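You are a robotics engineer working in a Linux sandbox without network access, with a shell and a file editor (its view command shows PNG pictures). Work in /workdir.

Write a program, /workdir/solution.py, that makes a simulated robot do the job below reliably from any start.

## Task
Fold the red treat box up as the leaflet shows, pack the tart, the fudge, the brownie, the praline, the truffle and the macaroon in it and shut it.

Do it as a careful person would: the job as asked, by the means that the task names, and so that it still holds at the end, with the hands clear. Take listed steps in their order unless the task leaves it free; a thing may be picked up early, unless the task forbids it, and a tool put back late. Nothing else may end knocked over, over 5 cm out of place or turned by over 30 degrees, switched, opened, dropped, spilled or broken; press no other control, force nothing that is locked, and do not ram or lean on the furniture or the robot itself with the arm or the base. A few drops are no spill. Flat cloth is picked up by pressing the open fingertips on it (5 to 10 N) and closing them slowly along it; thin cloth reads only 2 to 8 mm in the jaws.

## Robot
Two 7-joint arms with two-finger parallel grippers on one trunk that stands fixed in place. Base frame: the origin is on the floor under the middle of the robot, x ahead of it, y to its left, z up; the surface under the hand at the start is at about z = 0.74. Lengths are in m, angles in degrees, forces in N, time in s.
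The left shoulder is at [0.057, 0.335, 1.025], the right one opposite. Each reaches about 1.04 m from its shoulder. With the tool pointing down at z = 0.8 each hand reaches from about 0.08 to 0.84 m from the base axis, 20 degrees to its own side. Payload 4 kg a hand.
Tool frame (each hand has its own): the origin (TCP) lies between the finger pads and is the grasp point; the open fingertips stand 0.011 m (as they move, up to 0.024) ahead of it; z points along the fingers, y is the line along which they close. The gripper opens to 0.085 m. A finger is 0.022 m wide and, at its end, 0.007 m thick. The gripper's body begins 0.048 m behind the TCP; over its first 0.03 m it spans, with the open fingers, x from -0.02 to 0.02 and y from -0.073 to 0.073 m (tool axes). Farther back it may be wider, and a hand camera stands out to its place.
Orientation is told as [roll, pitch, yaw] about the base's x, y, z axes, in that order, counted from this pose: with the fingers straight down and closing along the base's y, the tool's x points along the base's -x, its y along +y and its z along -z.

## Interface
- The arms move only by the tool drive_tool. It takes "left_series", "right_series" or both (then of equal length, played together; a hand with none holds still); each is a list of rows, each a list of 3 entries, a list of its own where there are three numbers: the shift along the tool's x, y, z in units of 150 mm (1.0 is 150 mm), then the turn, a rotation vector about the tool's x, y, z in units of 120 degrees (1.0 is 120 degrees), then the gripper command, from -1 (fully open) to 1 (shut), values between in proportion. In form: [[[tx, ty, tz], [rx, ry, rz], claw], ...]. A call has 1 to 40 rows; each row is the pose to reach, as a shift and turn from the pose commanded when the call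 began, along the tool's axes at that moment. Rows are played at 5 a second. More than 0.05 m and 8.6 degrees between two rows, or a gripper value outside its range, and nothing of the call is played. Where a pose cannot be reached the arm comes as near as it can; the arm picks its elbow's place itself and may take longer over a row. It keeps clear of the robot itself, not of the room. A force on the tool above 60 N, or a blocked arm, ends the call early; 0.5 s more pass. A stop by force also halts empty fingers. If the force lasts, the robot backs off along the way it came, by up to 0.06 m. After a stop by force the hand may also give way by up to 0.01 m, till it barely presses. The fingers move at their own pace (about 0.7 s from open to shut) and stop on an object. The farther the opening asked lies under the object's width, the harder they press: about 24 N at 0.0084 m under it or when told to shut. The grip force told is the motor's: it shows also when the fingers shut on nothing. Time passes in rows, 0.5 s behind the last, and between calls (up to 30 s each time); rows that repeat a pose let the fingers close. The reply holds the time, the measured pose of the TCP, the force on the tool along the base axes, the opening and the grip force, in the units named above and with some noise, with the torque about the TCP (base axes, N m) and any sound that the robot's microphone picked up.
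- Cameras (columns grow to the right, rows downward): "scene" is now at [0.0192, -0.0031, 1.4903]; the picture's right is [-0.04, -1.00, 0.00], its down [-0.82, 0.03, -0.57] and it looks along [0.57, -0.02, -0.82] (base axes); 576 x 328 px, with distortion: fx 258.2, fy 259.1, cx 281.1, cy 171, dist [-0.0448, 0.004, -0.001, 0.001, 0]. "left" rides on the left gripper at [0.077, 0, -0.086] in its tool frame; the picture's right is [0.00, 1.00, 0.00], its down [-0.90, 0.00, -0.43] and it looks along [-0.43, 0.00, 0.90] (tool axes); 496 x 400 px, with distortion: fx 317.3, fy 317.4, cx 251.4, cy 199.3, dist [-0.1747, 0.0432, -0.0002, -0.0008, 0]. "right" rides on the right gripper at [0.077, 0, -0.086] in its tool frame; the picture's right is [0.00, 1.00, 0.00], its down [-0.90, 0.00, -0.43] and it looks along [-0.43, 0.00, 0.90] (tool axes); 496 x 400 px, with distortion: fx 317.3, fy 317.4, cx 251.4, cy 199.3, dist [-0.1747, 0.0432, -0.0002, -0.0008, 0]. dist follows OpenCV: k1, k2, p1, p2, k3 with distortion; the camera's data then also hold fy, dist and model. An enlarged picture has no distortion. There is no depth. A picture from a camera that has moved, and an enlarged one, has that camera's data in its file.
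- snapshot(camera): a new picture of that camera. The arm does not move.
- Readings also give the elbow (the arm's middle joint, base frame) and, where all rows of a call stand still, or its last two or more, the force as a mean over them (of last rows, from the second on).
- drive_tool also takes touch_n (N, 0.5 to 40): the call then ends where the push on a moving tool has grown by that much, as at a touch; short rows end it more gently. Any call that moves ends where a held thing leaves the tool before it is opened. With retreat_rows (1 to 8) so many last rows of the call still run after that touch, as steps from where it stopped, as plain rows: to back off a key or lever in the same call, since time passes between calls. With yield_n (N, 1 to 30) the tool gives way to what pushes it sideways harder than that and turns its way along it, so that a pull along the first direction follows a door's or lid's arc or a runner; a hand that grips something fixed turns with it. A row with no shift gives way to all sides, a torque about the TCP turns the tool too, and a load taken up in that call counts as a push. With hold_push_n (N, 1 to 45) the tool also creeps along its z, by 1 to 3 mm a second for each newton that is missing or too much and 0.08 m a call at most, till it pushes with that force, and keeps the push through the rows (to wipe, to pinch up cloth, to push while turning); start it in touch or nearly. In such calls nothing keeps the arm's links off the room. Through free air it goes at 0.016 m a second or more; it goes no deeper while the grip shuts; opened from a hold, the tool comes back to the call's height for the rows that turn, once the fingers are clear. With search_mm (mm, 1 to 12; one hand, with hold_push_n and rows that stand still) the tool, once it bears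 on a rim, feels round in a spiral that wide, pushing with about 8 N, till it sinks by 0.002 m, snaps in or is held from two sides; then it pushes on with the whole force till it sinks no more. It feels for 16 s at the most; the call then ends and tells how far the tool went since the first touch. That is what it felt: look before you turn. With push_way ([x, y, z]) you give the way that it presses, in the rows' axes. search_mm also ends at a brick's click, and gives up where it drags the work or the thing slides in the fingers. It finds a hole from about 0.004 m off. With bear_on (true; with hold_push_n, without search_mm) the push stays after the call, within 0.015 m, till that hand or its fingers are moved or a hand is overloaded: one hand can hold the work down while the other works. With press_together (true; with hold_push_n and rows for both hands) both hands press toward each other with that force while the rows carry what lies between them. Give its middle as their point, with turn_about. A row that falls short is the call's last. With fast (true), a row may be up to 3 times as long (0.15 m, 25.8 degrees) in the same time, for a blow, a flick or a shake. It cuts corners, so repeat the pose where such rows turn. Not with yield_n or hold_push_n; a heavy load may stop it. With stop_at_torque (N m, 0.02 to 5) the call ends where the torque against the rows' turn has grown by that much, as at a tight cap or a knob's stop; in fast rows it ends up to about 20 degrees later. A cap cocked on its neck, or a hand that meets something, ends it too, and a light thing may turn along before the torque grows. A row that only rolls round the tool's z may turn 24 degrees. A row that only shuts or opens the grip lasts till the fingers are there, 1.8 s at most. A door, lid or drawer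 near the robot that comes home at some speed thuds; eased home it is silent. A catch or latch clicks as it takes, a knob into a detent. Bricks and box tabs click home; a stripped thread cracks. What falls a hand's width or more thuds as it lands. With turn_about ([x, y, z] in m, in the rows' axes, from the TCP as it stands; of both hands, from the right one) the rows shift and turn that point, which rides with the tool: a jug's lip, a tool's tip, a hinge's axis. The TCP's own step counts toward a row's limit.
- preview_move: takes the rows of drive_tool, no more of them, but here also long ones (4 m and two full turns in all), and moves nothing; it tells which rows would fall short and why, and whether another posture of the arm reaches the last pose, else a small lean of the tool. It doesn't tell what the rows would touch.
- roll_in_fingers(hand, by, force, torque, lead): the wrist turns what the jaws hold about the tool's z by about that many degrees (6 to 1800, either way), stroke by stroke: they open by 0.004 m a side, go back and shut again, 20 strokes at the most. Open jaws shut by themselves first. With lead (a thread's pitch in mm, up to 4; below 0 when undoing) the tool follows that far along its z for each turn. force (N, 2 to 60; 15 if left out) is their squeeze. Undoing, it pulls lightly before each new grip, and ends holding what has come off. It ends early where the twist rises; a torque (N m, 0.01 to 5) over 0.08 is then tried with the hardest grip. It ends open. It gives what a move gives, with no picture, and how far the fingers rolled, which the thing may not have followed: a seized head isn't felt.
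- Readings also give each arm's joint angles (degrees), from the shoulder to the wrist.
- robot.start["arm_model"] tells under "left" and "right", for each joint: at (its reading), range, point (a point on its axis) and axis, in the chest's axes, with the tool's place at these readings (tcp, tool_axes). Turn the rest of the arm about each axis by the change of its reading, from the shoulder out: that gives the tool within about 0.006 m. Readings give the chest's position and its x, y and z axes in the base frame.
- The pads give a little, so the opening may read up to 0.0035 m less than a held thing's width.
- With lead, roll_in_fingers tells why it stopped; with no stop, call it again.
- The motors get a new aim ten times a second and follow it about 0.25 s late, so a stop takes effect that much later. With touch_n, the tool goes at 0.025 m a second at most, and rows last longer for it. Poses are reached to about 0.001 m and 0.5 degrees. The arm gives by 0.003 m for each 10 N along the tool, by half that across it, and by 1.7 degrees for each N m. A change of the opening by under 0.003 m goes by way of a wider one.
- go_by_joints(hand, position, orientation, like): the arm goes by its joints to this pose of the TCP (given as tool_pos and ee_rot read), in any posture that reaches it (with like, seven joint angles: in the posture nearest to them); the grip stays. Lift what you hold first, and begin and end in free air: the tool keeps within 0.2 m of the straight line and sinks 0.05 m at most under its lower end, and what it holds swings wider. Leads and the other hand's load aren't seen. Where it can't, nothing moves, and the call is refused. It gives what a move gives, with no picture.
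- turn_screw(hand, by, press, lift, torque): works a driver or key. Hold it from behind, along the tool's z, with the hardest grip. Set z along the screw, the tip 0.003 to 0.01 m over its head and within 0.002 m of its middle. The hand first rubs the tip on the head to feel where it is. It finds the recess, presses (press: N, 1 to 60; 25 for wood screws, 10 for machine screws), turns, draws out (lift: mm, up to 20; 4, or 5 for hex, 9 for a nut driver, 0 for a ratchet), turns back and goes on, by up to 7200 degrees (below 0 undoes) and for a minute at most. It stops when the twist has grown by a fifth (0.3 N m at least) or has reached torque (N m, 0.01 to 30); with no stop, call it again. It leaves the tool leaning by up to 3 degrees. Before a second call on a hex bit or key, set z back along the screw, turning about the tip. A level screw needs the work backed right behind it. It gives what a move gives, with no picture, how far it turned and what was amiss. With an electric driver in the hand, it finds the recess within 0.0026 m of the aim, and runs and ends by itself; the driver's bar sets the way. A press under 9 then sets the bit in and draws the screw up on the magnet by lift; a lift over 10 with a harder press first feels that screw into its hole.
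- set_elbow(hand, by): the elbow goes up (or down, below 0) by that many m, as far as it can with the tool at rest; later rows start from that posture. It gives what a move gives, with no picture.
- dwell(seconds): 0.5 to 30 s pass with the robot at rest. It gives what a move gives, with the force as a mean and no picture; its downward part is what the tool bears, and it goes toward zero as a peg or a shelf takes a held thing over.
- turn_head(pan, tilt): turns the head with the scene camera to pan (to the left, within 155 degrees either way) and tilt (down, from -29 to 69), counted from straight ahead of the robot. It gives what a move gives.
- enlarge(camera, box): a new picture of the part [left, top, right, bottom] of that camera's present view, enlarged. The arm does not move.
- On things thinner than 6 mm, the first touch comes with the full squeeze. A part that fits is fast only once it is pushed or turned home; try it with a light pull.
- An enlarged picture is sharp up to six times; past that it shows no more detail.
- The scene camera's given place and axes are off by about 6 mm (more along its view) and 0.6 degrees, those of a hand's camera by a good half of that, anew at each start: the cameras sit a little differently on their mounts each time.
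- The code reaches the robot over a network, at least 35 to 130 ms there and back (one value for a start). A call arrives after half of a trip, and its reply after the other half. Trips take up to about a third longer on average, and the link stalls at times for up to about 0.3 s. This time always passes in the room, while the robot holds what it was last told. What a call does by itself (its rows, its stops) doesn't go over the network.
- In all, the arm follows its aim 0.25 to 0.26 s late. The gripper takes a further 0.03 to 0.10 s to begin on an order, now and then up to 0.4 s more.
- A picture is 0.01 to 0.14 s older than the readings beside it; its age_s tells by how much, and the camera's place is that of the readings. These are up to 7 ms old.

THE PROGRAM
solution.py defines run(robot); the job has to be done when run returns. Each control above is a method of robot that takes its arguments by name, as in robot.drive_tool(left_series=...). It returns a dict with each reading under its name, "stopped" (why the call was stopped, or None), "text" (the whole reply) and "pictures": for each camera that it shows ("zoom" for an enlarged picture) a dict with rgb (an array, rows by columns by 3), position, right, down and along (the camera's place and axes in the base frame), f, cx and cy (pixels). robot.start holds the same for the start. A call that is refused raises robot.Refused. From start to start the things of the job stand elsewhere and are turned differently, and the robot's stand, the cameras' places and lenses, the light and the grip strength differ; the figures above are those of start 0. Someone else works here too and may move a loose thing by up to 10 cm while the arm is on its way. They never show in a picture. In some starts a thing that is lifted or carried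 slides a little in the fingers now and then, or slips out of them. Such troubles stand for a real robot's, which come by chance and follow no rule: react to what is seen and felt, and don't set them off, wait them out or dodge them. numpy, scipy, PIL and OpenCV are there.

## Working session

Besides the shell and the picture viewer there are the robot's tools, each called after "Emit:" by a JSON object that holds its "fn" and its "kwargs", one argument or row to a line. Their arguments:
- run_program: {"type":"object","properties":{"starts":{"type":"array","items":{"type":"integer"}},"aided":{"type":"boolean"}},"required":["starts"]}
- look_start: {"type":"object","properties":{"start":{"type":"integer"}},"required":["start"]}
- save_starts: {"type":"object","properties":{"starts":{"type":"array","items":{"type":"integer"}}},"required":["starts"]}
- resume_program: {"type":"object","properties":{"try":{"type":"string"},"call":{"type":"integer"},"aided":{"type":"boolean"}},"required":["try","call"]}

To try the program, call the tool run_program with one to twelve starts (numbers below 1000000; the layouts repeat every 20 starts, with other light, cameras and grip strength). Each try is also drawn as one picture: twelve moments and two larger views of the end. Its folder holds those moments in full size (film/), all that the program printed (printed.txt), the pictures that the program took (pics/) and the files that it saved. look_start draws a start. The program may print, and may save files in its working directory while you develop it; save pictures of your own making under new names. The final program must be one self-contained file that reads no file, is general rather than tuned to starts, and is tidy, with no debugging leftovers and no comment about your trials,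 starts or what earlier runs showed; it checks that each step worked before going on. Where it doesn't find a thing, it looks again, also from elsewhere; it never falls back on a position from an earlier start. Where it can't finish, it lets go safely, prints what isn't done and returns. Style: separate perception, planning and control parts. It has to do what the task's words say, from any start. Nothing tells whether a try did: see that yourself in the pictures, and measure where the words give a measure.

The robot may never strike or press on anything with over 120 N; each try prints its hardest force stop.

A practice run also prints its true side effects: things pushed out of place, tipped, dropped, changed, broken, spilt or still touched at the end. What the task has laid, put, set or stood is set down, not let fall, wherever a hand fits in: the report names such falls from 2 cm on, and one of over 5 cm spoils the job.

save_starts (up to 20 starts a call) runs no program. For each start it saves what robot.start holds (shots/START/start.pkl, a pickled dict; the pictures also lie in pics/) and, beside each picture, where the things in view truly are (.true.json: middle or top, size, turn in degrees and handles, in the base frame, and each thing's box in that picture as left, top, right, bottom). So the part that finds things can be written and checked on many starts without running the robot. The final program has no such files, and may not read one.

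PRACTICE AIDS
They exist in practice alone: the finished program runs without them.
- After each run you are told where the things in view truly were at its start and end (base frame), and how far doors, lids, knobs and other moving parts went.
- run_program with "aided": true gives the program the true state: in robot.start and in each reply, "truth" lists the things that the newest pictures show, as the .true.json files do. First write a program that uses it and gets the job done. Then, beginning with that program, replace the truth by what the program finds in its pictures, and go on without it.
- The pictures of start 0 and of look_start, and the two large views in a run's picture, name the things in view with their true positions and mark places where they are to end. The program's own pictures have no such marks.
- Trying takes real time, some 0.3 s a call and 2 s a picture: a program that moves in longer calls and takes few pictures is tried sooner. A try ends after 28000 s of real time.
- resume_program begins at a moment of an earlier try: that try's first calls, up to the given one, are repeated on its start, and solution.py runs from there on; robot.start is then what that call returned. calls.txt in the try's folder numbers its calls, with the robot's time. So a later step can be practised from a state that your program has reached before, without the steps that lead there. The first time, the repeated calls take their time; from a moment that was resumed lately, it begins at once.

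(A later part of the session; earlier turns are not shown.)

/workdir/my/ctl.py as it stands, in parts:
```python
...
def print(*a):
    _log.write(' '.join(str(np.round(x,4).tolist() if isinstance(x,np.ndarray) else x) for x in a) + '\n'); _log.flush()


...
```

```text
truly, at the start (base frame, m): red treat box middle [0.548, -0.241, 0.741], turned 155.0 degrees; tart middle [0.509, 0.318, 0.749], turned 100.0 degrees; red treat box inside top [0.548, -0.243, 0.743], turned 155.0 degrees; fudge middle [0.434, 0.185, 0.749], turned -109.0 degrees; brownie middle [0.426, 0.322, 0.749], turned 40.0 degrees; praline middle [0.623, 0.183, 0.748], turned 153.0 degrees; truffle middle [0.466, 0.045, 0.753], turned 161.0 degrees; macaroon middle [0.57, 0.085, 0.752], turned -174.0 degrees; red treat box right front ear middle [0.491, -0.08, 0.741], turned to -0.0 degrees (shut 90.0, open 0.0); red treat box right side middle [0.44, -0.191, 0.741], turned to 0.0 degrees (shut 90.0, open 0.0); red treat box front wall middle [0.6, -0.128, 0.741], turned to -0.0 degrees (shut 90.0, open 0.0); red treat box wall top middle [0.613, -0.1, 0.741], turned to -0.0 degrees (shut 90.0, open 0.0); red treat box inner wall middle [0.626, -0.072, 0.741], turned to -0.0 degrees (shut 90.0, open 0.0); red treat box right back ear middle [0.389, -0.303, 0.741], turned to 0.0 degrees (shut 90.0, open 0.0); red treat box back wall middle [0.497, -0.354, 0.741], turned to -0.0 degrees (shut 90.0, open 0.0); red treat box left front ear middle [0.708, -0.179, 0.741], turned to -0.0 degrees (shut 90.0, open 0.0)
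truly, at the end (base frame, m): red treat box middle [0.532, -0.119, 0.741], turned 177.0 degrees; tart middle [0.482, -0.094, 0.752], turned 99.0 degrees; red treat box inside top [0.532, -0.121, 0.743], turned 177.0 degrees; fudge middle [0.479, -0.152, 0.752], turned 177.0 degrees; brownie middle [0.534, -0.094, 0.751], turned 87.0 degrees; praline middle [0.587, -0.099, 0.751], turned 151.0 degrees; truffle middle [0.586, -0.158, 0.756], turned 159.0 degrees; macaroon middle [0.531, -0.152, 0.755], turned -177.0 degrees; red treat box right front ear middle [0.474, -0.023, 0.769], turned to 89.6 degrees (shut 90.0, open 0.0); red treat box wall top middle [0.536, -0.026, 0.797], turned to 81.1 degrees (shut 90.0, open 0.0); red treat box front wall middle [0.536, -0.022, 0.769], turned to 89.6 degrees (shut 90.0, open 0.0); red treat box lid flap middle [0.536, -0.034, 0.778], turned to 88.6 degrees (shut 90.0, open 0.0); red treat box inner wall middle [0.536, -0.029, 0.77], turned to 98.1 degrees (shut 90.0, open 0.0); red treat box right back ear middle [0.466, -0.21, 0.769], turned to 89.5 degrees (shut 90.0, open 0.0)
truly, parts that move: red treat box right front ear turns from 90 (shut) to 0 (open) degrees: -0 at the start, -69.6 to 159 on the way, 89.6 at the end; red treat box right side turns from 90 (shut) to 0 (open) degrees: 0 at the start, 0 to 158.6 on the way, 89.5 at the end; red treat box front wall turns from 90 (shut) to 0 (open) degrees: -0 at the start, -0 to 90.5 on the way, 89.6 at the end; red treat box wall top turns from 90 (shut) to 0 (open) degrees: -0 at the start, -0.3 to 96.8 on the way, 81.1 at the end; red treat box inner wall turns from 90 (shut) to 0 (open) degrees: -0 at the start, -0 to 109.2 on the way, 98.1 at the end; red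 treat box right back ear turns from 90 (shut) to 0 (open) degrees: 0 at the start, -69.6 to 160.8 on the way, 89.5 at the end; red treat box back wall turns from 90 (shut) to 0 (open) degrees: -0 at the start, -0.1 to 90.5 on the way, 87.6 at the end; red treat box left front ear turns from 90 (shut) to 0 (open) degrees: -0 at the start, -71.3 to 162.2 on the way, 89.6 at the end
The box is folded, packed and shut.

start 124: the program ran to its end; ended at 542 s after 336 calls; force stops 0; side effects: none; picture: runs/064_start124/film.png
truly, at the start (base frame, m): red treat box middle [0.538, -0.224, 0.741], turned 157.0 degrees; tart middle [0.503, 0.116, 0.749], turned 174.0 degrees; red treat box inside top [0.538, -0.225, 0.743], turned 157.0 degrees; fudge middle [0.469, 0.205, 0.749], turned -11.0 degrees; brownie middle [0.612, 0.123, 0.749], turned 81.0 degrees; praline middle [0.691, 0.164, 0.748], turned 125.0 degrees; truffle middle [0.542, 0.361, 0.753], turned -44.0 degrees; macaroon middle [0.714, 0.051, 0.752], turned -96.0 degrees; red treat box front wall middle [0.588, -0.11, 0.741], turned to -0.0 degrees (shut 90.0, open 0.0); red treat box right side middle [0.429, -0.176, 0.741], turned to 0.0 degrees (shut 90.0, open 0.0); red treat box right front ear middle [0.478, -0.064, 0.741], turned to -0.0 degrees (shut 90.0, open 0.0); red treat box wall top middle [0.6, -0.081, 0.741], turned to -0.0 degrees (shut 90.0, open 0.0); red treat box inner wall middle [0.612, -0.053, 0.741], turned to -0.0 degrees (shut 90.0, open 0.0); red treat box left side middle [0.648, -0.271, 0.741], turned to -0.0 degrees (shut 90.0, open 0.0); red treat box left front ear middle [0.696, -0.158, 0.741], turned to -0.0 degrees (shut 90.0, open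 0.0); red treat box back wall middle [0.489, -0.338, 0.741], turned to -0.0 degrees (shut 90.0, open 0.0)
truly, at the end (base frame, m): red treat box middle [0.542, -0.059, 0.741], turned 177.0 degrees; tart middle [0.491, -0.033, 0.752], turned 173.0 degrees; red treat box inside top [0.541, -0.061, 0.743], turned 177.0 degrees; fudge middle [0.487, -0.093, 0.752], turned -3.0 degrees; brownie middle [0.544, -0.032, 0.752], turned 87.0 degrees; praline middle [0.597, -0.039, 0.751], turned 123.0 degrees; truffle middle [0.595, -0.098, 0.756], turned -47.0 degrees; macaroon middle [0.539, -0.094, 0.755], turned -99.0 degrees; red treat box wall top middle [0.547, 0.034, 0.797], turned to 80.6 degrees (shut 90.0, open 0.0); red treat box front wall middle [0.547, 0.038, 0.769], turned to 89.6 degrees (shut 90.0, open 0.0); red treat box lid flap middle [0.546, 0.026, 0.779], turned to 88.9 degrees (shut 90.0, open 0.0); red treat box inner wall middle [0.547, 0.03, 0.771], turned to 98.5 degrees (shut 90.0, open 0.0); red treat box left front ear middle [0.609, 0.031, 0.769], turned to 89.6 degrees (shut 90.0, open 0.0); red treat box right lid wing middle [0.454, -0.057, 0.778], turned to 89.6 degrees (shut 90.0, open 0.0); red treat box right side middle [0.45, -0.054, 0.769], turned to 89.5 degrees (shut 90.0, open 0.0); red treat box lid middle [0.541, -0.066, 0.799], turned to 90.6 degrees (shut 90.0, open 0.0)
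truly, parts that move: red treat box front wall turns from 90 (shut) to 0 (open) degrees: -0 at the start, -0.1 to 90.5 on the way, 89.6 at the end; red treat box right side turns from 90 (shut) to 0 (open) degrees: 0 at the start, 0 to 158.6 on the way, 89.5 at the end; red treat box right front ear turns from 90 (shut) to 0 (open) degrees: -0 at the start, -69.1 to 162.1 on the way, 89.6 at the end; red treat box wall top turns from 90 (shut) to 0 (open) degrees: -0 at the start, -0.2 to 97 on the way, 80.6 at the end; red treat box inner wall turns from 90 (shut) to 0 (open) degrees: -0 at the start, -0 to 109 on the way, 98.5 at the end; red treat box left side turns from 90 (shut) to 0 (open) degrees: -0 at the start, -0 to 160.1 on the way, 89.5 at the end; red treat box left front ear turns from 90 (shut) to 0 (open) degrees: -0 at the start, -74.2 to 160.6 on the way, 89.6 at the end; red treat box back wall turns from 90 (shut) to 0 (open) degrees: -0 at the start, -0.4 to 90.5 on the way, 87.6 at the end
The box is folded, packed and shut.

start 125: the program ran to its end; ended at 563 s after 342 calls; force stops 0; side effects: none; picture: runs/064_start125/film.png
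truly, at the start (base frame, m): red treat box middle [0.502, -0.241, 0.741], turned 177.0 degrees; tart middle [0.335, 0.106, 0.749], turned 91.0 degrees; red treat box inside top [0.502, -0.243, 0.743], turned 177.0 degrees; fudge middle [0.632, 0.06, 0.749], turned -9.0 degrees; brownie middle [0.449, 0.076, 0.749], turned -116.0 degrees; praline middle [0.47, 0.18, 0.748], turned -170.0 degrees; truffle middle [0.37, 0.173, 0.753], turned -111.0 degrees; macaroon middle [0.557, 0.216, 0.752], turned -36.0 degrees; red treat box front wall middle [0.507, -0.117, 0.741], turned to -0.0 degrees (shut 90.0, open 0.0); red treat box right side middle [0.383, -0.236, 0.741], turned to 0.0 degrees (shut 90.0, open 0.0); red treat box left side middle [0.621, -0.246, 0.741], turned to 0.0 degrees (shut 90.0, open 0.0); red treat box wall top middle [0.509, -0.086, 0.741], turned to -0.0 degrees (shut 90.0, open 0.0); red treat box back wall middle [0.496, -0.365, 0.741], turned to -0.0 degrees (shut 90.0, open 0.0); red treat box right front ear middle [0.388, -0.113, 0.741], turned to -0.0 degrees (shut 90.0, open 0.0); red treat box left front ear middle [0.626, -0.124, 0.741], turned to -0.0 degrees (shut 90.0, open 0.0); red treat box inner wall middle [0.51, -0.055, 0.741], turned to -0.0 degrees (shut 90.0, open 0.0)
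truly, at the end (base frame, m): red treat box middle [0.487, -0.099, 0.741], turned 179.0 degrees; tart middle [0.437, -0.074, 0.752], turned 90.0 degrees; red treat box inside top [0.487, -0.1, 0.743], turned 179.0 degrees; fudge middle [0.435, -0.134, 0.752], turned 0.0 degrees; brownie middle [0.49, -0.074, 0.752], turned -91.0 degrees; praline middle [0.541, -0.078, 0.751], turned -171.0 degrees; truffle middle [0.54, -0.14, 0.756], turned -111.0 degrees; macaroon middle [0.484, -0.136, 0.755], turned -36.0 degrees; red treat box wall top middle [0.489, -0.005, 0.797], turned to 79.7 degrees (shut 90.0, open 0.0); red treat box right front ear middle [0.426, -0.004, 0.769], turned to 89.6 degrees (shut 90.0, open 0.0); red treat box front wall middle [0.489, -0.002, 0.769], turned to 89.6 degrees (shut 90.0, open 0.0); red treat box lid flap middle [0.488, -0.014, 0.777], turned to 88.3 degrees (shut 90.0, open 0.0); red treat box inner wall middle [0.489, -0.009, 0.771], turned to 99.5 degrees (shut 90.0, open 0.0); red treat box left front ear middle [0.551, -0.006, 0.769], turned to 89.6 degrees (shut 90.0, open 0.0); red treat box right back ear middle [0.423, -0.191, 0.769], turned to 89.5 degrees (shut 90.0, open 0.0)
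truly, parts that move: red treat box front wall turns from 90 (shut) to 0 (open) degrees: -0 at the start, -0 to 90.5 on the way, 89.6 at the end; red treat box right side turns from 90 (shut) to 0 (open) degrees: 0 at the start, 0 to 159.1 on the way, 89.5 at the end; red treat box left side turns from 90 (shut) to 0 (open) degrees: 0 at the start, 0 to 159.5 on the way, 89.5 at the end; red treat box wall top turns from 90 (shut) to 0 (open) degrees: -0 at the start, -0.2 to 82.3 on the way, 79.7 at the end; red treat box back wall turns from 90 (shut) to 0 (open) degrees: -0 at the start, -0.1 to 90.5 on the way, 87.6 at the end; red treat box right front ear turns from 90 (shut) to 0 (open) degrees: -0 at the start, -71.1 to 160.9 on the way, 89.6 at the end; red treat box left front ear turns from 90 (shut) to 0 (open) degrees: -0 at the start, -72.5 to 159.1 on the way, 89.6 at the end; red treat box inner wall turns from 90 (shut) to 0 (open) degrees: -0 at the start, -0 to 121.1 on the way, 99.5 at the end
The box is folded, packed and shut.

start 135: the program ran to its end; ended at 652 s after 388 calls; force stops 0; side effects: none; picture: runs/064_start135/film.png
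truly, at the start (base frame, m): red treat box middle [0.467, -0.317, 0.741], turned 177.0 degrees; tart middle [0.311, 0.116, 0.749], turned 49.0 degrees; red treat box inside top [0.467, -0.319, 0.743], turned 177.0 degrees; fudge middle [0.425, -0.021, 0.749], turned -168.0 degrees; brownie middle [0.334, 0.256, 0.749], turned 165.0 degrees; praline middle [0.446, 0.192, 0.748], turned 165.0 degrees; truffle middle [0.655, 0.101, 0.753], turned 14.0 degrees; macaroon middle [0.64, 0.003, 0.752], turned -23.0 degrees; red treat box front wall middle [0.473, -0.193, 0.741], turned to -0.0 degrees (shut 90.0, open 0.0); red treat box wall top middle [0.475, -0.162, 0.741], turned to -0.0 degrees (shut 90.0, open 0.0); red treat box inner wall middle [0.476, -0.132, 0.741], turned to -0.0 degrees (shut 90.0, open 0.0); red treat box left front ear middle [0.592, -0.201, 0.741], turned to -0.0 degrees (shut 90.0, open 0.0); box leaflet middle [0.714, -0.35, 0.873], turned -95.0 degrees; red treat box left side middle [0.587, -0.323, 0.741], turned to 0.0 degrees (shut 90.0, open 0.0); red treat box right front ear middle [0.354, -0.189, 0.741], turned to -0.0 degrees (shut 90.0, open 0.0); red treat box right side middle [0.348, -0.312, 0.741], turned to 0.0 degrees (shut 90.0, open 0.0)
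truly, at the end (base frame, m): red treat box middle [0.397, -0.195, 0.741], turned -180.0 degrees; tart middle [0.349, -0.175, 0.752], turned 49.0 degrees; red treat box inside top [0.397, -0.197, 0.743], turned -180.0 degrees; fudge middle [0.347, -0.236, 0.752], turned -180.0 degrees; brownie middle [0.398, -0.171, 0.752], turned -180.0 degrees; praline middle [0.452, -0.172, 0.751], turned 165.0 degrees; truffle middle [0.452, -0.234, 0.756], turned 10.0 degrees; macaroon middle [0.397, -0.231, 0.755], turned -25.0 degrees; red treat box back wall middle [0.397, -0.293, 0.769], turned to 87.6 degrees (shut 90.0, open 0.0); red treat box right back ear middle [0.335, -0.289, 0.769], turned to 89.5 degrees (shut 90.0, open 0.0); red treat box left back ear middle [0.459, -0.289, 0.769], turned to 89.5 degrees (shut 90.0, open 0.0); red treat box lid middle [0.397, -0.203, 0.798], turned to 91.2 degrees (shut 90.0, open 0.0); red treat box right lid wing middle [0.31, -0.199, 0.777], turned to 89.9 degrees (shut 90.0, open 0.0); red treat box right side middle [0.305, -0.196, 0.769], turned to 89.5 degrees (shut 90.0, open 0.0)
truly, parts that move: red treat box front wall turns from 90 (shut) to 0 (open) degrees: -0 at the start, -0 to 90.5 on the way, 89.5 at the end; red treat box wall top turns from 90 (shut) to 0 (open) degrees: -0 at the start, -0.2 to 97 on the way, 83.6 at the end; red treat box inner wall turns from 90 (shut) to 0 (open) degrees: -0 at the start, -0 to 108.8 on the way, 95.6 at the end; red treat box left front ear turns from 90 (shut) to 0 (open) degrees: -0 at the start, -70.7 to 159.3 on the way, 89.6 at the end; red treat box left side turns from 90 (shut) to 0 (open) degrees: 0 at the start, 0 to 158.6 on the way, 89.5 at the end; red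 treat box right front ear turns from 90 (shut) to 0 (open) degrees: -0 at the start, -64.3 to 161.5 on the way, 89.6 at the end; red treat box right side turns from 90 (shut) to 0 (open) degrees: 0 at the start, 0 to 157.2 on the way, 89.5 at the end; red treat box right lid wing turns from 90 (shut) to 0 (open) degrees: 0 at the start, 0 to 153.4 on the way, 89.9 at the end
The box is folded, packed and shut.

start 139: the program ran to its end; ended at 607 s after 353 calls; force stops 0; side effects: none; picture: runs/064_start139/film.png
truly, at the start (base frame, m): red treat box middle [0.45, -0.196, 0.741], turned -175.0 degrees; tart middle [0.289, 0.074, 0.749], turned 139.0 degrees; red treat box inside top [0.45, -0.198, 0.743], turned -175.0 degrees; fudge middle [0.551, 0.22, 0.749], turned -76.0 degrees; brownie middle [0.433, 0.107, 0.749], turned 61.0 degrees; praline middle [0.347, 0.179, 0.748], turned 87.0 degrees; truffle middle [0.259, 0.207, 0.753], turned -161.0 degrees; macaroon middle [0.377, 0.265, 0.752], turned -106.0 degrees; red treat box wall top middle [0.436, -0.041, 0.741], turned to -0.0 degrees (shut 90.0, open 0.0); red treat box inner wall middle [0.433, -0.011, 0.741], turned to -0.0 degrees (shut 90.0, open 0.0); red treat box right front ear middle [0.32, -0.085, 0.741], turned to -0.0 degrees (shut 90.0, open 0.0); red treat box front wall middle [0.439, -0.072, 0.741], turned to -0.0 degrees (shut 90.0, open 0.0); red treat box right side middle [0.331, -0.207, 0.741], turned to 0.0 degrees (shut 90.0, open 0.0); red treat box left front ear middle [0.557, -0.063, 0.741], turned to -0.0 degrees (shut 90.0, open 0.0); red treat box left side middle [0.568, -0.185, 0.741], turned to 0.0 degrees (shut 90.0, open 0.0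); red treat box right back ear middle [0.342, -0.329, 0.741], turned to 0.0 degrees (shut 90.0, open 0.0)
truly, at the end (base frame, m): red treat box middle [0.431, -0.148, 0.741], turned 180.0 degrees; tart middle [0.379, -0.123, 0.752], turned 138.0 degrees; red treat box inside top [0.431, -0.15, 0.743], turned 180.0 degrees; fudge middle [0.381, -0.183, 0.752], turned 0.0 degrees; brownie middle [0.433, -0.121, 0.752], turned 89.0 degrees; praline middle [0.486, -0.125, 0.751], turned 86.0 degrees; truffle middle [0.486, -0.185, 0.756], turned -161.0 degrees; macaroon middle [0.431, -0.185, 0.755], turned -103.0 degrees; red treat box right back ear middle [0.368, -0.241, 0.769], turned to 89.5 degrees (shut 90.0, open 0.0); red treat box back wall middle [0.431, -0.246, 0.769], turned to 87.6 degrees (shut 90.0, open 0.0); red treat box wall top middle [0.431, -0.055, 0.797], turned to 80.1 degrees (shut 90.0, open 0.0); red treat box left back ear middle [0.493, -0.242, 0.769], turned to 89.5 degrees (shut 90.0, open 0.0); red treat box front wall middle [0.431, -0.051, 0.769], turned to 89.6 degrees (shut 90.0, open 0.0); red treat box right front ear middle [0.369, -0.054, 0.769], turned to 89.6 degrees (shut 90.0, open 0.0); red treat box lid flap middle [0.431, -0.063, 0.777], turned to 88.3 degrees (shut 90.0, open 0.0); red treat box inner wall middle [0.431, -0.058, 0.771], turned to 99.1 degrees (shut 90.0, open 0.0)
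truly, parts that move: red treat box wall top turns from 90 (shut) to 0 (open) degrees: -0 at the start, -0.2 to 97.3 on the way, 80.1 at the end; red treat box inner wall turns from 90 (shut) to 0 (open) degrees: -0 at the start, -0 to 109 on the way, 99.1 at the end; red treat box right front ear turns from 90 (shut) to 0 (open) degrees: -0 at the start, -69 to 159.1 on the way, 89.6 at the end; red treat box front wall turns from 90 (shut) to 0 (open) degrees: -0 at the start, -0 to 90.5 on the way, 89.6 at the end; red treat box right side turns from 90 (shut) to 0 (open) degrees: 0 at the start, 0 to 158.5 on the way, 89.5 at the end; red treat box left front ear turns from 90 (shut) to 0 (open) degrees: -0 at the start, -69.4 to 165.2 on the way, 89.6 at the end; red treat box left side turns from 90 (shut) to 0 (open) degrees: 0 at the start, 0 to 158.6 on the way, 89.7 at the end; red treat box right back ear turns from 90 (shut) to 0 (open) degrees: 0 at the start, -69 to 160.3 on the way, 89.5 at the end
The box is folded, packed and shut.

start 5041: the program ran to its end; ended at 928 s after 568 calls; force stops 0; side effects: none; picture: runs/064_start5041/film.png
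truly, at the start (base frame, m): red treat box middle [0.593, -0.314, 0.741], turned 134.0 degrees; tart middle [0.579, -0.024, 0.749], turned -151.0 degrees; red treat box inside top [0.592, -0.316, 0.743], turned 134.0 degrees; fudge middle [0.484, -0.03, 0.749], turned -93.0 degrees; brownie middle [0.601, 0.083, 0.749], turned -140.0 degrees; praline middle [0.525, 0.28, 0.748], turned 69.0 degrees; truffle middle [0.72, 0.012, 0.753], turned 141.0 degrees; macaroon middle [0.687, 0.158, 0.752], turned -67.0 degrees; red treat box right side middle [0.51, -0.229, 0.741], turned to 0.0 degrees (shut 90.0, open 0.0); red treat box right back ear middle [0.422, -0.314, 0.741], turned to 0.0 degrees (shut 90.0, open 0.0); red treat box back wall middle [0.504, -0.401, 0.741], turned to -0.0 degrees (shut 90.0, open 0.0); red treat box right front ear middle [0.599, -0.144, 0.741], turned to 0.0 degrees (shut 90.0, open 0.0); red treat box right lid wing middle [0.34, -0.408, 0.741], turned to 0.0 degrees (shut 90.0, open 0.0); red treat box front wall middle [0.683, -0.228, 0.741], turned to -0.0 degrees (shut 90.0, open 0.0); red treat box wall top middle [0.705, -0.207, 0.741], turned to -0.0 degrees (shut 90.0, open 0.0); red treat box lid middle [0.418, -0.484, 0.741], turned to -0.0 degrees (shut 90.0, open 0.0)
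truly, at the end (base frame, m): red treat box middle [0.565, -0.204, 0.741], turned -179.0 degrees; tart middle [0.521, -0.191, 0.762], turned -178.0 degrees; red treat box inside top [0.565, -0.206, 0.743], turned -179.0 degrees; fudge middle [0.513, -0.251, 0.752], turned 91.0 degrees; brownie middle [0.566, -0.178, 0.752], turned -180.0 degrees; praline middle [0.619, -0.183, 0.751], turned 69.0 degrees; truffle middle [0.615, -0.246, 0.756], turned -60.0 degrees; macaroon middle [0.565, -0.242, 0.755], turned -66.0 degrees; red treat box right back ear middle [0.504, -0.298, 0.769], turned to 89.5 degrees (shut 90.0, open 0.0); red treat box back wall middle [0.566, -0.302, 0.769], turned to 87.6 degrees (shut 90.0, open 0.0); red treat box right lid wing middle [0.479, -0.208, 0.777], turned to 90.8 degrees (shut 90.0, open 0.0)
truly, parts that move: red treat box right side turns from 90 (shut) to 0 (open) degrees: 0 at the start, 0 to 158.6 on the way, 89.5 at the end; red treat box right back ear turns from 90 (shut) to 0 (open) degrees: 0 at the start, -69.3 to 159 on the way, 89.5 at the end; red treat box back wall turns from 90 (shut) to 0 (open) degrees: -0 at the start, -0.4 to 90.5 on the way, 87.6 at the end; red treat box right front ear turns from 90 (shut) to 0 (open) degrees: 0 at the start, -69.3 to 162.4 on the way, 89.6 at the end; red treat box right lid wing turns from 90 (shut) to 0 (open) degrees: 0 at the start, 0 to 154.2 on the way, 90.8 at the end; red treat box front wall turns from 90 (shut) to 0 (open) degrees: -0 at the start, -0 to 90.5 on the way, 89.6 at the end; red treat box wall top turns from 90 (shut) to 0 (open) degrees: -0 at the start, -0.4 to 97.7 on the way, 80.7 at the end; red treat box lid turns from 90 (shut) to 0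 (open) degrees: -0 at the start, -1 to 91.8 on the way, 91.2 at the end
The box is folded, packed and shut.

start 7015: the program ran to its end; ended at 658 s after 399 calls; force stops 0; side effects: none; picture: runs/064_start7015/film.png
truly, at the start (base frame, m): red treat box middle [0.468, -0.317, 0.741], turned 177.0 degrees; tart middle [0.311, 0.116, 0.749], turned 49.0 degrees; red treat box inside top [0.468, -0.319, 0.743], turned 177.0 degrees; fudge middle [0.425, -0.021, 0.749], turned -168.0 degrees; brownie middle [0.334, 0.256, 0.749], turned 165.0 degrees; praline middle [0.446, 0.192, 0.748], turned 165.0 degrees; truffle middle [0.655, 0.102, 0.753], turned 14.0 degrees; macaroon middle [0.64, 0.003, 0.752], turned -23.0 degrees; red treat box front wall middle [0.473, -0.193, 0.741], turned to -0.0 degrees (shut 90.0, open 0.0); red treat box wall top middle [0.475, -0.162, 0.741], turned to -0.0 degrees (shut 90.0, open 0.0); red treat box inner wall middle [0.476, -0.132, 0.741], turned to -0.0 degrees (shut 90.0, open 0.0); red treat box left front ear middle [0.592, -0.2, 0.741], turned to -0.0 degrees (shut 90.0, open 0.0); red treat box left side middle [0.587, -0.323, 0.741], turned to 0.0 degrees (shut 90.0, open 0.0); red treat box right front ear middle [0.354, -0.189, 0.741], turned to -0.0 degrees (shut 90.0, open 0.0); box leaflet middle [0.714, -0.349, 0.873], turned -95.0 degrees; red treat box right side middle [0.349, -0.312, 0.741], turned to 0.0 degrees (shut 90.0, open 0.0)
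truly, at the end (base frame, m): red treat box middle [0.387, -0.2, 0.741], turned 180.0 degrees; tart middle [0.336, -0.18, 0.752], turned 51.0 degrees; red treat box inside top [0.387, -0.202, 0.743], turned 180.0 degrees; fudge middle [0.336, -0.241, 0.752], turned 180.0 degrees; brownie middle [0.388, -0.177, 0.752], turned 180.0 degrees; praline middle [0.442, -0.178, 0.751], turned 165.0 degrees; truffle middle [0.44, -0.238, 0.756], turned 13.0 degrees; macaroon middle [0.387, -0.238, 0.755], turned -26.0 degrees; red treat box back wall middle [0.387, -0.298, 0.769], turned to 87.6 degrees (shut 90.0, open 0.0); red treat box right back ear middle [0.324, -0.293, 0.769], turned to 89.5 degrees (shut 90.0, open 0.0); red treat box left back ear middle [0.449, -0.294, 0.769], turned to 89.5 degrees (shut 90.0, open 0.0); red treat box lid middle [0.387, -0.207, 0.799], turned to 90.9 degrees (shut 90.0, open 0.0); red treat box right lid wing middle [0.3, -0.203, 0.777], turned to 90.1 degrees (shut 90.0, open 0.0); red treat box right side middle [0.295, -0.2, 0.769], turned to 89.5 degrees (shut 90.0, open 0.0); red treat box left lid wing middle [0.474, -0.203, 0.777], turned to 90.3 degrees (shut 90.0, open 0.0)
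truly, parts that move: red treat box front wall turns from 90 (shut) to 0 (open) degrees: -0 at the start, -0 to 90.5 on the way, 89.6 at the end; red treat box wall top turns from 90 (shut) to 0 (open) degrees: -0 at the start, -0.2 to 96.5 on the way, 80.9 at the end; red treat box inner wall turns from 90 (shut) to 0 (open) degrees: -0 at the start, -0 to 109 on the way, 98.2 at the end; red treat box left front ear turns from 90 (shut) to 0 (open) degrees: -0 at the start, -71.8 to 163.1 on the way, 89.6 at the end; red treat box left side turns from 90 (shut) to 0 (open) degrees: 0 at the start, 0 to 159 on the way, 89.5 at the end; red treat box right front ear turns from 90 (shut) to 0 (open) degrees: -0 at the start, -69.5 to 158.1 on the way, 89.6 at the end; red treat box right side turns from 90 (shut) to 0 (open) degrees: 0 at the start, 0 to 158.5 on the way, 89.5 at the end; red treat box right lid wing turns from 90 (shut) to 0 (open) degrees: 0 at the start, 0 to 153.4 on the way, 90.1 at the end
The box is folded, packed and shut.

start 9004: the program ran to its end; ended at 587 s after 361 calls; force stops 1, the hardest at 60 N; side effects: none; picture: runs/064_start9004/film.png
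truly, at the start (base frame, m): red treat box middle [0.539, -0.223, 0.741], turned 157.0 degrees; tart middle [0.503, 0.116, 0.749], turned 174.0 degrees; red treat box inside top [0.538, -0.225, 0.743], turned 157.0 degrees; fudge middle [0.469, 0.205, 0.749], turned -11.0 degrees; brownie middle [0.612, 0.124, 0.749], turned 81.0 degrees; praline middle [0.691, 0.165, 0.748], turned 125.0 degrees; truffle middle [0.542, 0.362, 0.753], turned -44.0 degrees; macaroon middle [0.714, 0.051, 0.752], turned -96.0 degrees; red treat box right side middle [0.429, -0.176, 0.741], turned to 0.0 degrees (shut 90.0, open 0.0); red treat box right front ear middle [0.478, -0.064, 0.741], turned to -0.0 degrees (shut 90.0, open 0.0); red treat box front wall middle [0.588, -0.109, 0.741], turned to -0.0 degrees (shut 90.0, open 0.0); red treat box wall top middle [0.6, -0.081, 0.741], turned to -0.0 degrees (shut 90.0, open 0.0); red treat box inner wall middle [0.612, -0.053, 0.741], turned to -0.0 degrees (shut 90.0, open 0.0); red treat box right back ear middle [0.381, -0.289, 0.741], turned to 0.0 degrees (shut 90.0, open 0.0); red treat box back wall middle [0.489, -0.337, 0.741], turned to -0.0 degrees (shut 90.0, open 0.0); red treat box left side middle [0.648, -0.271, 0.741], turned to -0.0 degrees (shut 90.0, open 0.0)
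truly, at the end (base frame, m): red treat box middle [0.538, -0.06, 0.741], turned 179.0 degrees; tart middle [0.486, -0.035, 0.752], turned 174.0 degrees; red treat box inside top [0.538, -0.062, 0.743], turned 179.0 degrees; fudge middle [0.489, -0.094, 0.752], turned -1.0 degrees; brownie middle [0.539, -0.035, 0.752], turned 89.0 degrees; praline middle [0.594, -0.039, 0.751], turned 125.0 degrees; truffle middle [0.589, -0.1, 0.756], turned -45.0 degrees; macaroon middle [0.533, -0.095, 0.755], turned -97.0 degrees; red treat box wall top middle [0.539, 0.033, 0.797], turned to 78.0 degrees (shut 90.0, open 0.0); red treat box front wall middle [0.539, 0.036, 0.769], turned to 89.6 degrees (shut 90.0, open 0.0); red treat box lid flap middle [0.539, 0.025, 0.778], turned to 88.6 degrees (shut 90.0, open 0.0); red treat box inner wall middle [0.539, 0.029, 0.771], turned to 101.1 degrees (shut 90.0, open 0.0); red treat box left front ear middle [0.602, 0.032, 0.769], turned to 89.6 degrees (shut 90.0, open 0.0); red treat box right lid wing middle [0.451, -0.062, 0.777], turned to 90.8 degrees (shut 90.0, open 0.0); red treat box right side middle [0.446, -0.059, 0.769], turned to 89.5 degrees (shut 90.0, open 0.0)
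truly, parts that move: red treat box right side turns from 90 (shut) to 0 (open) degrees: 0 at the start, 0 to 159.2 on the way, 89.5 at the end; red treat box right front ear turns from 90 (shut) to 0 (open) degrees: -0 at the start, -71 to 158.5 on the way, 89.6 at the end; red treat box front wall turns from 90 (shut) to 0 (open) degrees: -0 at the start, -0 to 90.6 on the way, 89.6 at the end; red treat box wall top turns from 90 (shut) to 0 (open) degrees: -0 at the start, -0.2 to 80.4 on the way, 78 at the end; red treat box inner wall turns from 90 (shut) to 0 (open) degrees: -0 at the start, -0 to 126.8 on the way, 101.1 at the end; red treat box right back ear turns from 90 (shut) to 0 (open) degrees: 0 at the start, -71 to 161.7 on the way, 89.5 at the end; red treat box back wall turns from 90 (shut) to 0 (open) degrees: -0 at the start, -0.1 to 90.5 on the way, 87.6 at the end; red treat box left side turns from 90 (shut) to 0 (open) degrees: -0 at the start, -0 to 159.4 on the way, 89.5 at the end
The box is folded, packed and shut.

start 31416: the program ran to its end; ended at 618 s after 379 calls; force stops 0; side effects: none; picture: runs/064_start31416/film.png
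truly, at the start (base frame, m): red treat box middle [0.562, -0.22, 0.742], turned 162.0 degrees; tart middle [0.368, 0.104, 0.749], turned 157.0 degrees; red treat box inside top [0.561, -0.221, 0.743], turned 162.0 degrees; fudge middle [0.384, -0.058, 0.749], turned 59.0 degrees; brownie middle [0.493, 0.031, 0.749], turned -77.0 degrees; praline middle [0.528, 0.202, 0.748], turned 62.0 degrees; truffle middle [0.549, 0.091, 0.753], turned 176.0 degrees; macaroon middle [0.645, 0.111, 0.752], turned -15.0 degrees; red treat box right side middle [0.449, -0.182, 0.742], turned to -0.0 degrees (shut 90.0, open 0.0); red treat box right front ear middle [0.488, -0.066, 0.741], turned to 0.0 degrees (shut 90.0, open 0.0); red treat box front wall middle [0.601, -0.102, 0.741], turned to 0.0 degrees (shut 90.0, open 0.0); red treat box right back ear middle [0.41, -0.298, 0.742], turned to 0.0 degrees (shut 90.0, open 0.0); red treat box wall top middle [0.611, -0.073, 0.741], turned to 0.0 degrees (shut 90.0, open 0.0); red treat box inner wall middle [0.621, -0.044, 0.741], turned to 0.0 degrees (shut 90.0, open 0.0); red treat box back wall middle [0.522, -0.338, 0.742], turned to -0.0 degrees (shut 90.0, open 0.0); red treat box left side middle [0.675, -0.258, 0.742], turned to 0.0 degrees (shut 90.0, open 0.0)
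truly, at the end (base frame, m): red treat box middle [0.537, -0.117, 0.741], turned 179.0 degrees; tart middle [0.484, -0.093, 0.752], turned 155.0 degrees; red treat box inside top [0.537, -0.119, 0.743], turned 179.0 degrees; fudge middle [0.489, -0.155, 0.752], turned -1.0 degrees; brownie middle [0.541, -0.093, 0.752], turned -1.0 degrees; praline middle [0.587, -0.097, 0.751], turned 60.0 degrees; truffle middle [0.587, -0.154, 0.756], turned 177.0 degrees; macaroon middle [0.534, -0.157, 0.755], turned -16.0 degrees; red treat box wall top middle [0.538, -0.024, 0.797], turned to 81.4 degrees (shut 90.0, open 0.0); red treat box right front ear middle [0.476, -0.023, 0.769], turned to 89.6 degrees (shut 90.0, open 0.0); red treat box front wall middle [0.538, -0.02, 0.769], turned to 89.6 degrees (shut 90.0, open 0.0); red treat box lid flap middle [0.538, -0.032, 0.778], turned to 88.5 degrees (shut 90.0, open 0.0); red treat box inner wall middle [0.538, -0.027, 0.77], turned to 97.8 degrees (shut 90.0, open 0.0); red treat box right back ear middle [0.474, -0.21, 0.769], turned to 89.5 degrees (shut 90.0, open 0.0)
truly, parts that move: red treat box right side turns from 90 (shut) to 0 (open) degrees: -0 at the start, -0 to 159.4 on the way, 90 at the end; red treat box right front ear turns from 90 (shut) to 0 (open) degrees: 0 at the start, -72.4 to 161.1 on the way, 89.6 at the end; red treat box front wall turns from 90 (shut) to 0 (open) degrees: 0 at the start, -0.1 to 90.5 on the way, 89.6 at the end; red treat box right back ear turns from 90 (shut) to 0 (open) degrees: 0 at the start, -72.4 to 161.8 on the way, 89.5 at the end; red treat box wall top turns from 90 (shut) to 0 (open) degrees: 0 at the start, -0.3 to 97.3 on the way, 81.4 at the end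; red treat box inner wall turns from 90 (shut) to 0 (open) degrees: 0 at the start, 0 to 109.6 on the way, 97.8 at the end; red treat box back wall turns from 90 (shut) to 0 (open) degrees: -0 at the start, -0.1 to 90.5 on the way, 87.6 at the end; red treat box left side turns from 90 (shut) to 0 (open) degrees: 0 at the start, 0 to 158.4 on the way, 89.5 at the end
The box is folded, packed and shut.
```

```bash
cd /workdir
awk '{printf "%s:%s:%s ", $1,$2,substr($4,1,2)}' runs/064_start123/calls.txt | cut -d' ' -f215-365 | fold -w 220; echo; ls runs/064_start123/pics | grep png | tail -60 | tr '\n' ' '
```

```text
215:332.0:dr 216:333.4:dr 217:334.7:dr 218:336.8:dr 219:336.9:en 220:336.9:sn 221:339.0:dr 222:339.0:en 223:340.7:dr 224:342.1:dr 225:343.5:dr 226:344.2:dr 227:347.9:dr 228:349.1:dr 229:352.1:dr 230:355.6:dw 231:357.4:dr
 232:359.7:dr 233:363.7:dr 234:363.8:en 235:363.8:sn 236:366.1:dr 237:367.8:dr 238:371.6:dr 239:372.6:dr 240:373.5:dr 241:379.1:dw 242:380.3:dr 243:382.1:dr 244:382.1:en 245:382.2:sn 246:385.0:dr 247:386.3:dr 248:387.5:d
r 249:390.4:dr 250:390.5:sn 251:390.6:sn 252:390.6:en 253:394.0:dr 254:394.1:en 255:394.5:sn 256:396.9:dr 257:400.2:dr 258:402.2:dr 259:406.4:dr 260:406.4:en 261:410.5:dr 262:411.7:dr 263:413.2:dr 264:413.3:sn 265:417.7:
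dr 266:417.7:en 267:418.2:sn 268:419.7:dr 269:423.0:dr 270:424.6:dr 271:428.1:dr 272:428.2:en 273:432.3:dr 274:433.6:dr 275:435.2:dr 276:435.3:sn 277:439.2:dr 278:439.2:en 279:439.7:sn 280:441.1:dr 281:444.5:dr 282:446.5
:dr 283:447.9:dr 284:448.7:dr 285:449.8:dr 286:453.2:dr 287:453.3:sn 288:456.3:dr 289:456.3:sn 290:456.4:sn 291:456.4:en 292:458.9:dr 293:458.9:en 294:459.4:sn 295:462.6:dr 296:466.0:dr 297:467.4:dr 298:471.7:dr 299:471.
8:en 300:476.0:dr 301:477.2:dr 302:478.7:dr 303:478.8:sn 304:482.9:dr 305:483.0:en 306:483.4:sn 307:485.9:dr 308:489.3:dr 309:490.6:dr 310:493.8:dr 311:493.9:en 312:498.1:dr 313:499.4:dr 314:501.0:dr 315:501.2:sn 316:505
.8:dr 317:505.9:en 318:506.4:sn 319:508.9:dr 320:512.2:dr 321:514.1:dr 322:517.2:dr 323:517.2:en 324:521.4:dr 325:522.7:dr 326:524.3:dr 327:524.3:sn 328:528.9:dr 329:529.0:en 330:529.4:sn 331:531.9:dr 332:535.2:dr 333:53
6.6:dr 334:539.3:dr 335:539.4:en 336:543.7:dr 337:544.8:dr 338:546.4:dr 339:546.4:sn 340:547.9:en 341:549.5:dr 342:549.5:sn 343:550.5:dr 344:550.5:en 345:554.0:dr 346:554.9:dr 347:556.7:dr 348:559.6:dr 349:562.9:dr 350:5
64.7:dr 351:566.5:dr 352:567.6:dr 353:569.0:dr 354:571.5:dr 355:580.1:dw 356:581.4:dr 357:582.4:dr 358:583.3:dr 359:586.2:dr 360:587.2:dr 361:588.5:se 362:592.4:dr 363:596.0:dw 364:596.0:en 365:596.5:en

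181_zoom.png 182_left.png 184_zoom.png 197_zoom.png 198_right.png 205_zoom.png 206_right.png 218_zoom.png 219_right.png 225_zoom.png 226_right.png 238_zoom.png 239_right.png 244_zoom.png 245_right.png 252_zoom.png 253_left.png 255_zoom.png 268_zoom.png 269_right.png 279_zoom.png 280_right.png 286_left.png 287_scene.png 288_zoom.png 290_zoom.png 291_left.png 296_zoom.png 301_left.png 303_zoom.png 304_left.png 309_zoom.png 314_left.png 316_zoom.png 317_left.png 325_left.png 327_left.png 328_scene.png 329_zoom.png 331_zoom.png 332_left.png 337_zoom.png 341_left.png 344_zoom.png 345_left.png 350_zoom.png 354_left.png 356_zoom.png 357_left.png 363_zoom.png 367_left.png 369_zoom.png 370_left.png 376_zoom.png 380_left.png 381_zoom.png 383_left.png 385_zoom.png 406_zoom.png 407_zoom.png 
```

```bash
cd /workdir; cat > my/mont.py <<'E'
import sys
from PIL import Image, ImageDraw
d = '/workdir/runs/' + sys.argv[1] + '/pics/'
import glob
W, H = 496, 400; ks = sys.argv[2:]; C = 3 if len(ks) != 4 else 2
m = Image.new('RGB', (W*C, H*((len(ks)+C-1)//C)))
for i, k in enumerate(ks):
    im = Image.open(glob.glob(d + k + '_*.png')[0]).convert('RGB'); im.thumbnail((W, H)); ImageDraw.Draw(im).text((4, 4), k, fill='yellow')
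    m.paste(im, (i % C * W, i // C * H))
m.save('/workdir/my/m1.png')
E
python3 my/mont.py 064_start123 317 325 327 329 332 341; cat runs/064_start123/pics/317_left.json | head -c 600
```

```text
{"position": [0.4922, 0.365, 0.9273], "right": [0.5419, -0.8404, 0.0048], "down": [-0.7608, -0.4882, 0.4275], "along": [-0.357, -0.2354, -0.904], "f": 317.3, "cx": 251.4, "cy": 199.3, "fy": 317.4, "dist": [-0.1747, 0.0432, -0.0002, -0.0008, 0], "model": "radial", "age_s": 0.087}
```

View /workdir/my/m1.png

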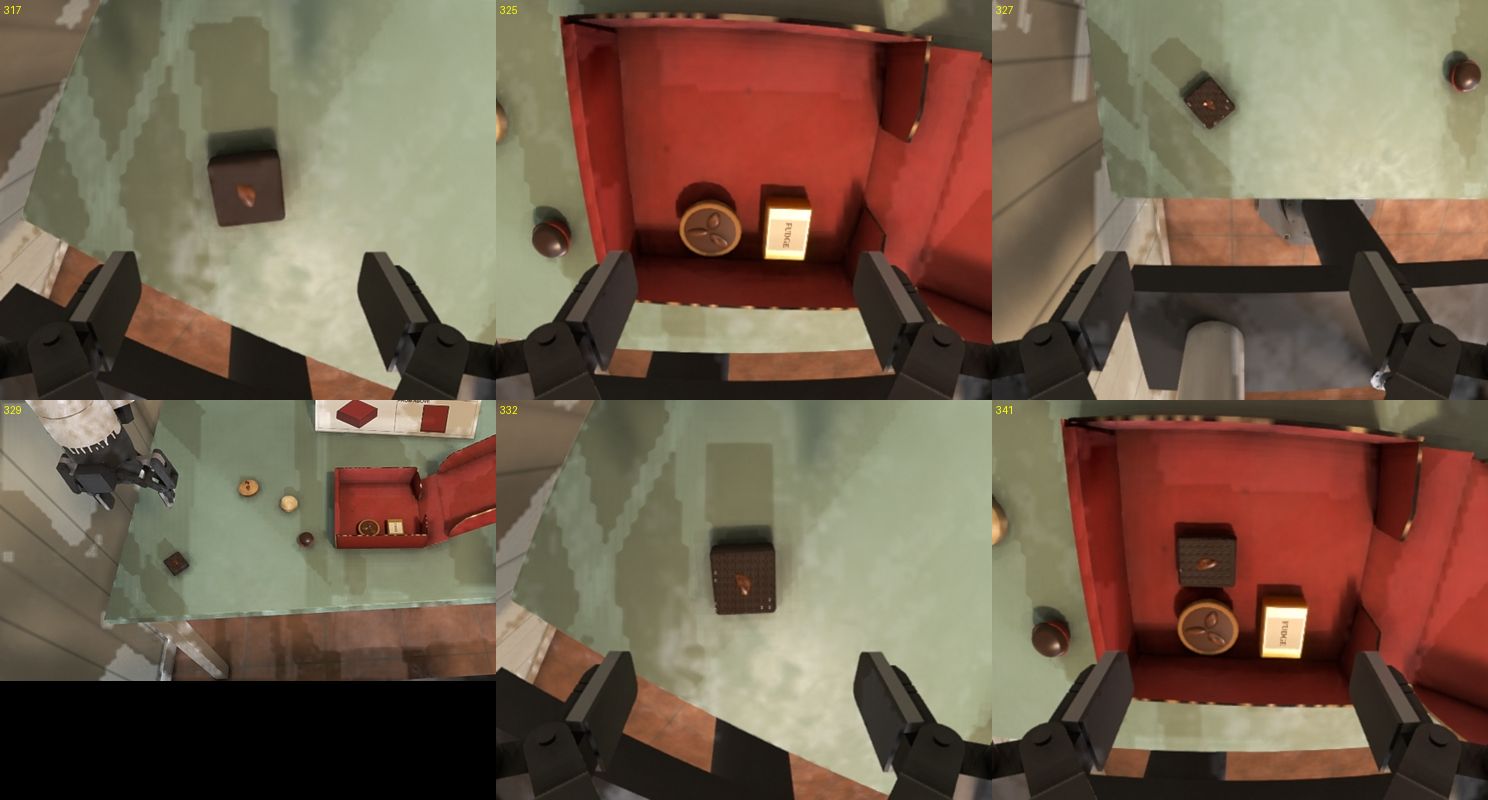

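```bash
cd /workdir; cat > solution.py <<'E'
def run(robot):
    r = robot.start
    print({k: r[k] for k in ('time', 'left_gripper_width', 'left_grip_force', 'left_tool_pos', 'left_ee_rot', 'left_force', 'stopped')})
E
grep -h "pick #" runs/062_start*/log.txt | grep -o "w3[5-9]\.[0-9]g[0-9]*\|w4[0-4]\.[0-9]g[0-9]*" | sort | uniq -c | tr '\n' ' '
```

```text
      1 w35.9g2       1 w36.6g2       1 w37.1g3       1 w37.2g3       1 w38.3g1       1 w38.4g1       1 w38.4g2       1 w38.5g2       1 w38.7g1       1 w38.7g2       1 w38.8g1       1 w39.1g2       1 w39.3g0       1 w39.4g2       1 w40.1g6       1 w40.1g9       1 w40.2g6       1 w40.3g11       1 w40.5g10       1 w40.7g11       1 w40.7g12       1 w40.7g7       1 w40.8g10       1 w40.8g12       2 w40.9g7       2 w42.9g2       3 w43.0g2       2 w43.2g2       1 w43.3g1       2 w43.3g2       1 w43.4g2       1 w43.5g2 
```

Emit:
{"fn": "resume_program", "kwargs": {
  "try": "064_start123",
  "call": 282
}}

```text
start 123: the program ran to its end; ended at 447 s after 0 calls; force stops 0; side effects: sweet brownie broken; sweet brownie is still touched; picture: runs/065_start123/film.png
truly, at the start (base frame, m): red treat box middle [0.548, -0.241, 0.741], turned 155.0 degrees; tart middle [0.509, 0.318, 0.749], turned 100.0 degrees; red treat box inside top [0.548, -0.243, 0.743], turned 155.0 degrees; fudge middle [0.434, 0.185, 0.749], turned -109.0 degrees; brownie middle [0.426, 0.322, 0.749], turned 40.0 degrees; praline middle [0.623, 0.183, 0.748], turned 153.0 degrees; truffle middle [0.466, 0.045, 0.753], turned 161.0 degrees; macaroon middle [0.57, 0.085, 0.752], turned -174.0 degrees; red treat box right front ear middle [0.491, -0.08, 0.741], turned to -0.0 degrees (shut 90.0, open 0.0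); red treat box right side middle [0.44, -0.191, 0.741], turned to 0.0 degrees (shut 90.0, open 0.0); red treat box front wall middle [0.6, -0.128, 0.741], turned to -0.0 degrees (shut 90.0, open 0.0); red treat box wall top middle [0.613, -0.1, 0.741], turned to -0.0 degrees (shut 90.0, open 0.0); red treat box inner wall middle [0.626, -0.072, 0.741], turned to -0.0 degrees (shut 90.0, open 0.0); red treat box right back ear middle [0.389, -0.303, 0.741], turned to 0.0 degrees (shut 90.0, open 0.0); red treat box back wall middle [0.497, -0.354, 0.741], turned to -0.0 degrees (shut 90.0, open 0.0); red treat box left front ear middle [0.708, -0.179, 0.741], turned to -0.0 degrees (shut 90.0, open 0.0)
truly, at the end (base frame, m): red treat box middle [0.532, -0.12, 0.741], turned 177.0 degrees; tart middle [0.482, -0.094, 0.752], turned 99.0 degrees; red treat box inside top [0.532, -0.121, 0.743], turned 177.0 degrees; fudge middle [0.479, -0.153, 0.752], turned 177.0 degrees; brownie middle [0.427, 0.321, 0.749], turned 39.0 degrees; praline middle [0.623, 0.183, 0.748], turned 153.0 degrees; truffle middle [0.466, 0.045, 0.753], turned 161.0 degrees; macaroon middle [0.57, 0.085, 0.752], turned -174.0 degrees; red treat box lid flap middle [0.518, -0.4, 0.901], turned to 78.2 degrees (shut 90.0, open 0.0); red treat box lid middle [0.521, -0.335, 0.827], turned to -0.6 degrees (shut 90.0, open 0.0); red treat box left lid wing middle [0.609, -0.33, 0.847], turned to 89.9 degrees (shut 90.0, open 0.0); red treat box right lid wing middle [0.435, -0.321, 0.847], turned to 90.4 degrees (shut 90.0, open 0.0); red treat box back wall middle [0.526, -0.238, 0.758], turned to 36.1 degrees (shut 90.0, open 0.0); red treat box left back ear middle [0.59, -0.218, 0.769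], turned to 84.7 degrees (shut 90.0, open 0.0); red treat box right back ear middle [0.464, -0.213, 0.77], turned to 84.2 degrees (shut 90.0, open 0.0); red treat box wall top middle [0.536, -0.026, 0.797], turned to 81.1 degrees (shut 90.0, open 0.0)
truly, parts that move: red treat box right front ear turns from 90 (shut) to 0 (open) degrees: -0 at the start, -69.6 to 159 on the way, 89.7 at the end; red treat box right side turns from 90 (shut) to 0 (open) degrees: 0 at the start, 0 to 158.6 on the way, 88.7 at the end; red treat box front wall turns from 90 (shut) to 0 (open) degrees: -0 at the start, -0 to 90.5 on the way, 89.6 at the end; red treat box wall top turns from 90 (shut) to 0 (open) degrees: -0 at the start, -0.3 to 96.8 on the way, 81.1 at the end; red treat box inner wall turns from 90 (shut) to 0 (open) degrees: -0 at the start, -0 to 109.2 on the way, 98.1 at the end; red treat box right back ear turns from 90 (shut) to 0 (open) degrees: 0 at the start, -69.6 to 160.8 on the way, 84.2 at the end; red treat box back wall turns from 90 (shut) to 0 (open) degrees: -0 at the start, -0.1 to 90.4 on the way, 36.1 at the end; red treat box left front ear turns from 90 (shut) to 0 (open) degrees: -0 at the start, -71.3 to 162.2 on the way, 89.6 at the end
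{'time': 446.5, 'left_gripper_width': 0.0388, 'left_grip_force': 0.1, 'left_tool_pos': [0.4268, 0.3213, 0.7667], 'left_ee_rot': [0.2, 0.0, -140.9], 'left_force': [0.0, 0.0, 0.0], 'stopped': 'stopped in row 4 (left hand): the held thing left the tool; the commanded pose is now the measured one'}
```

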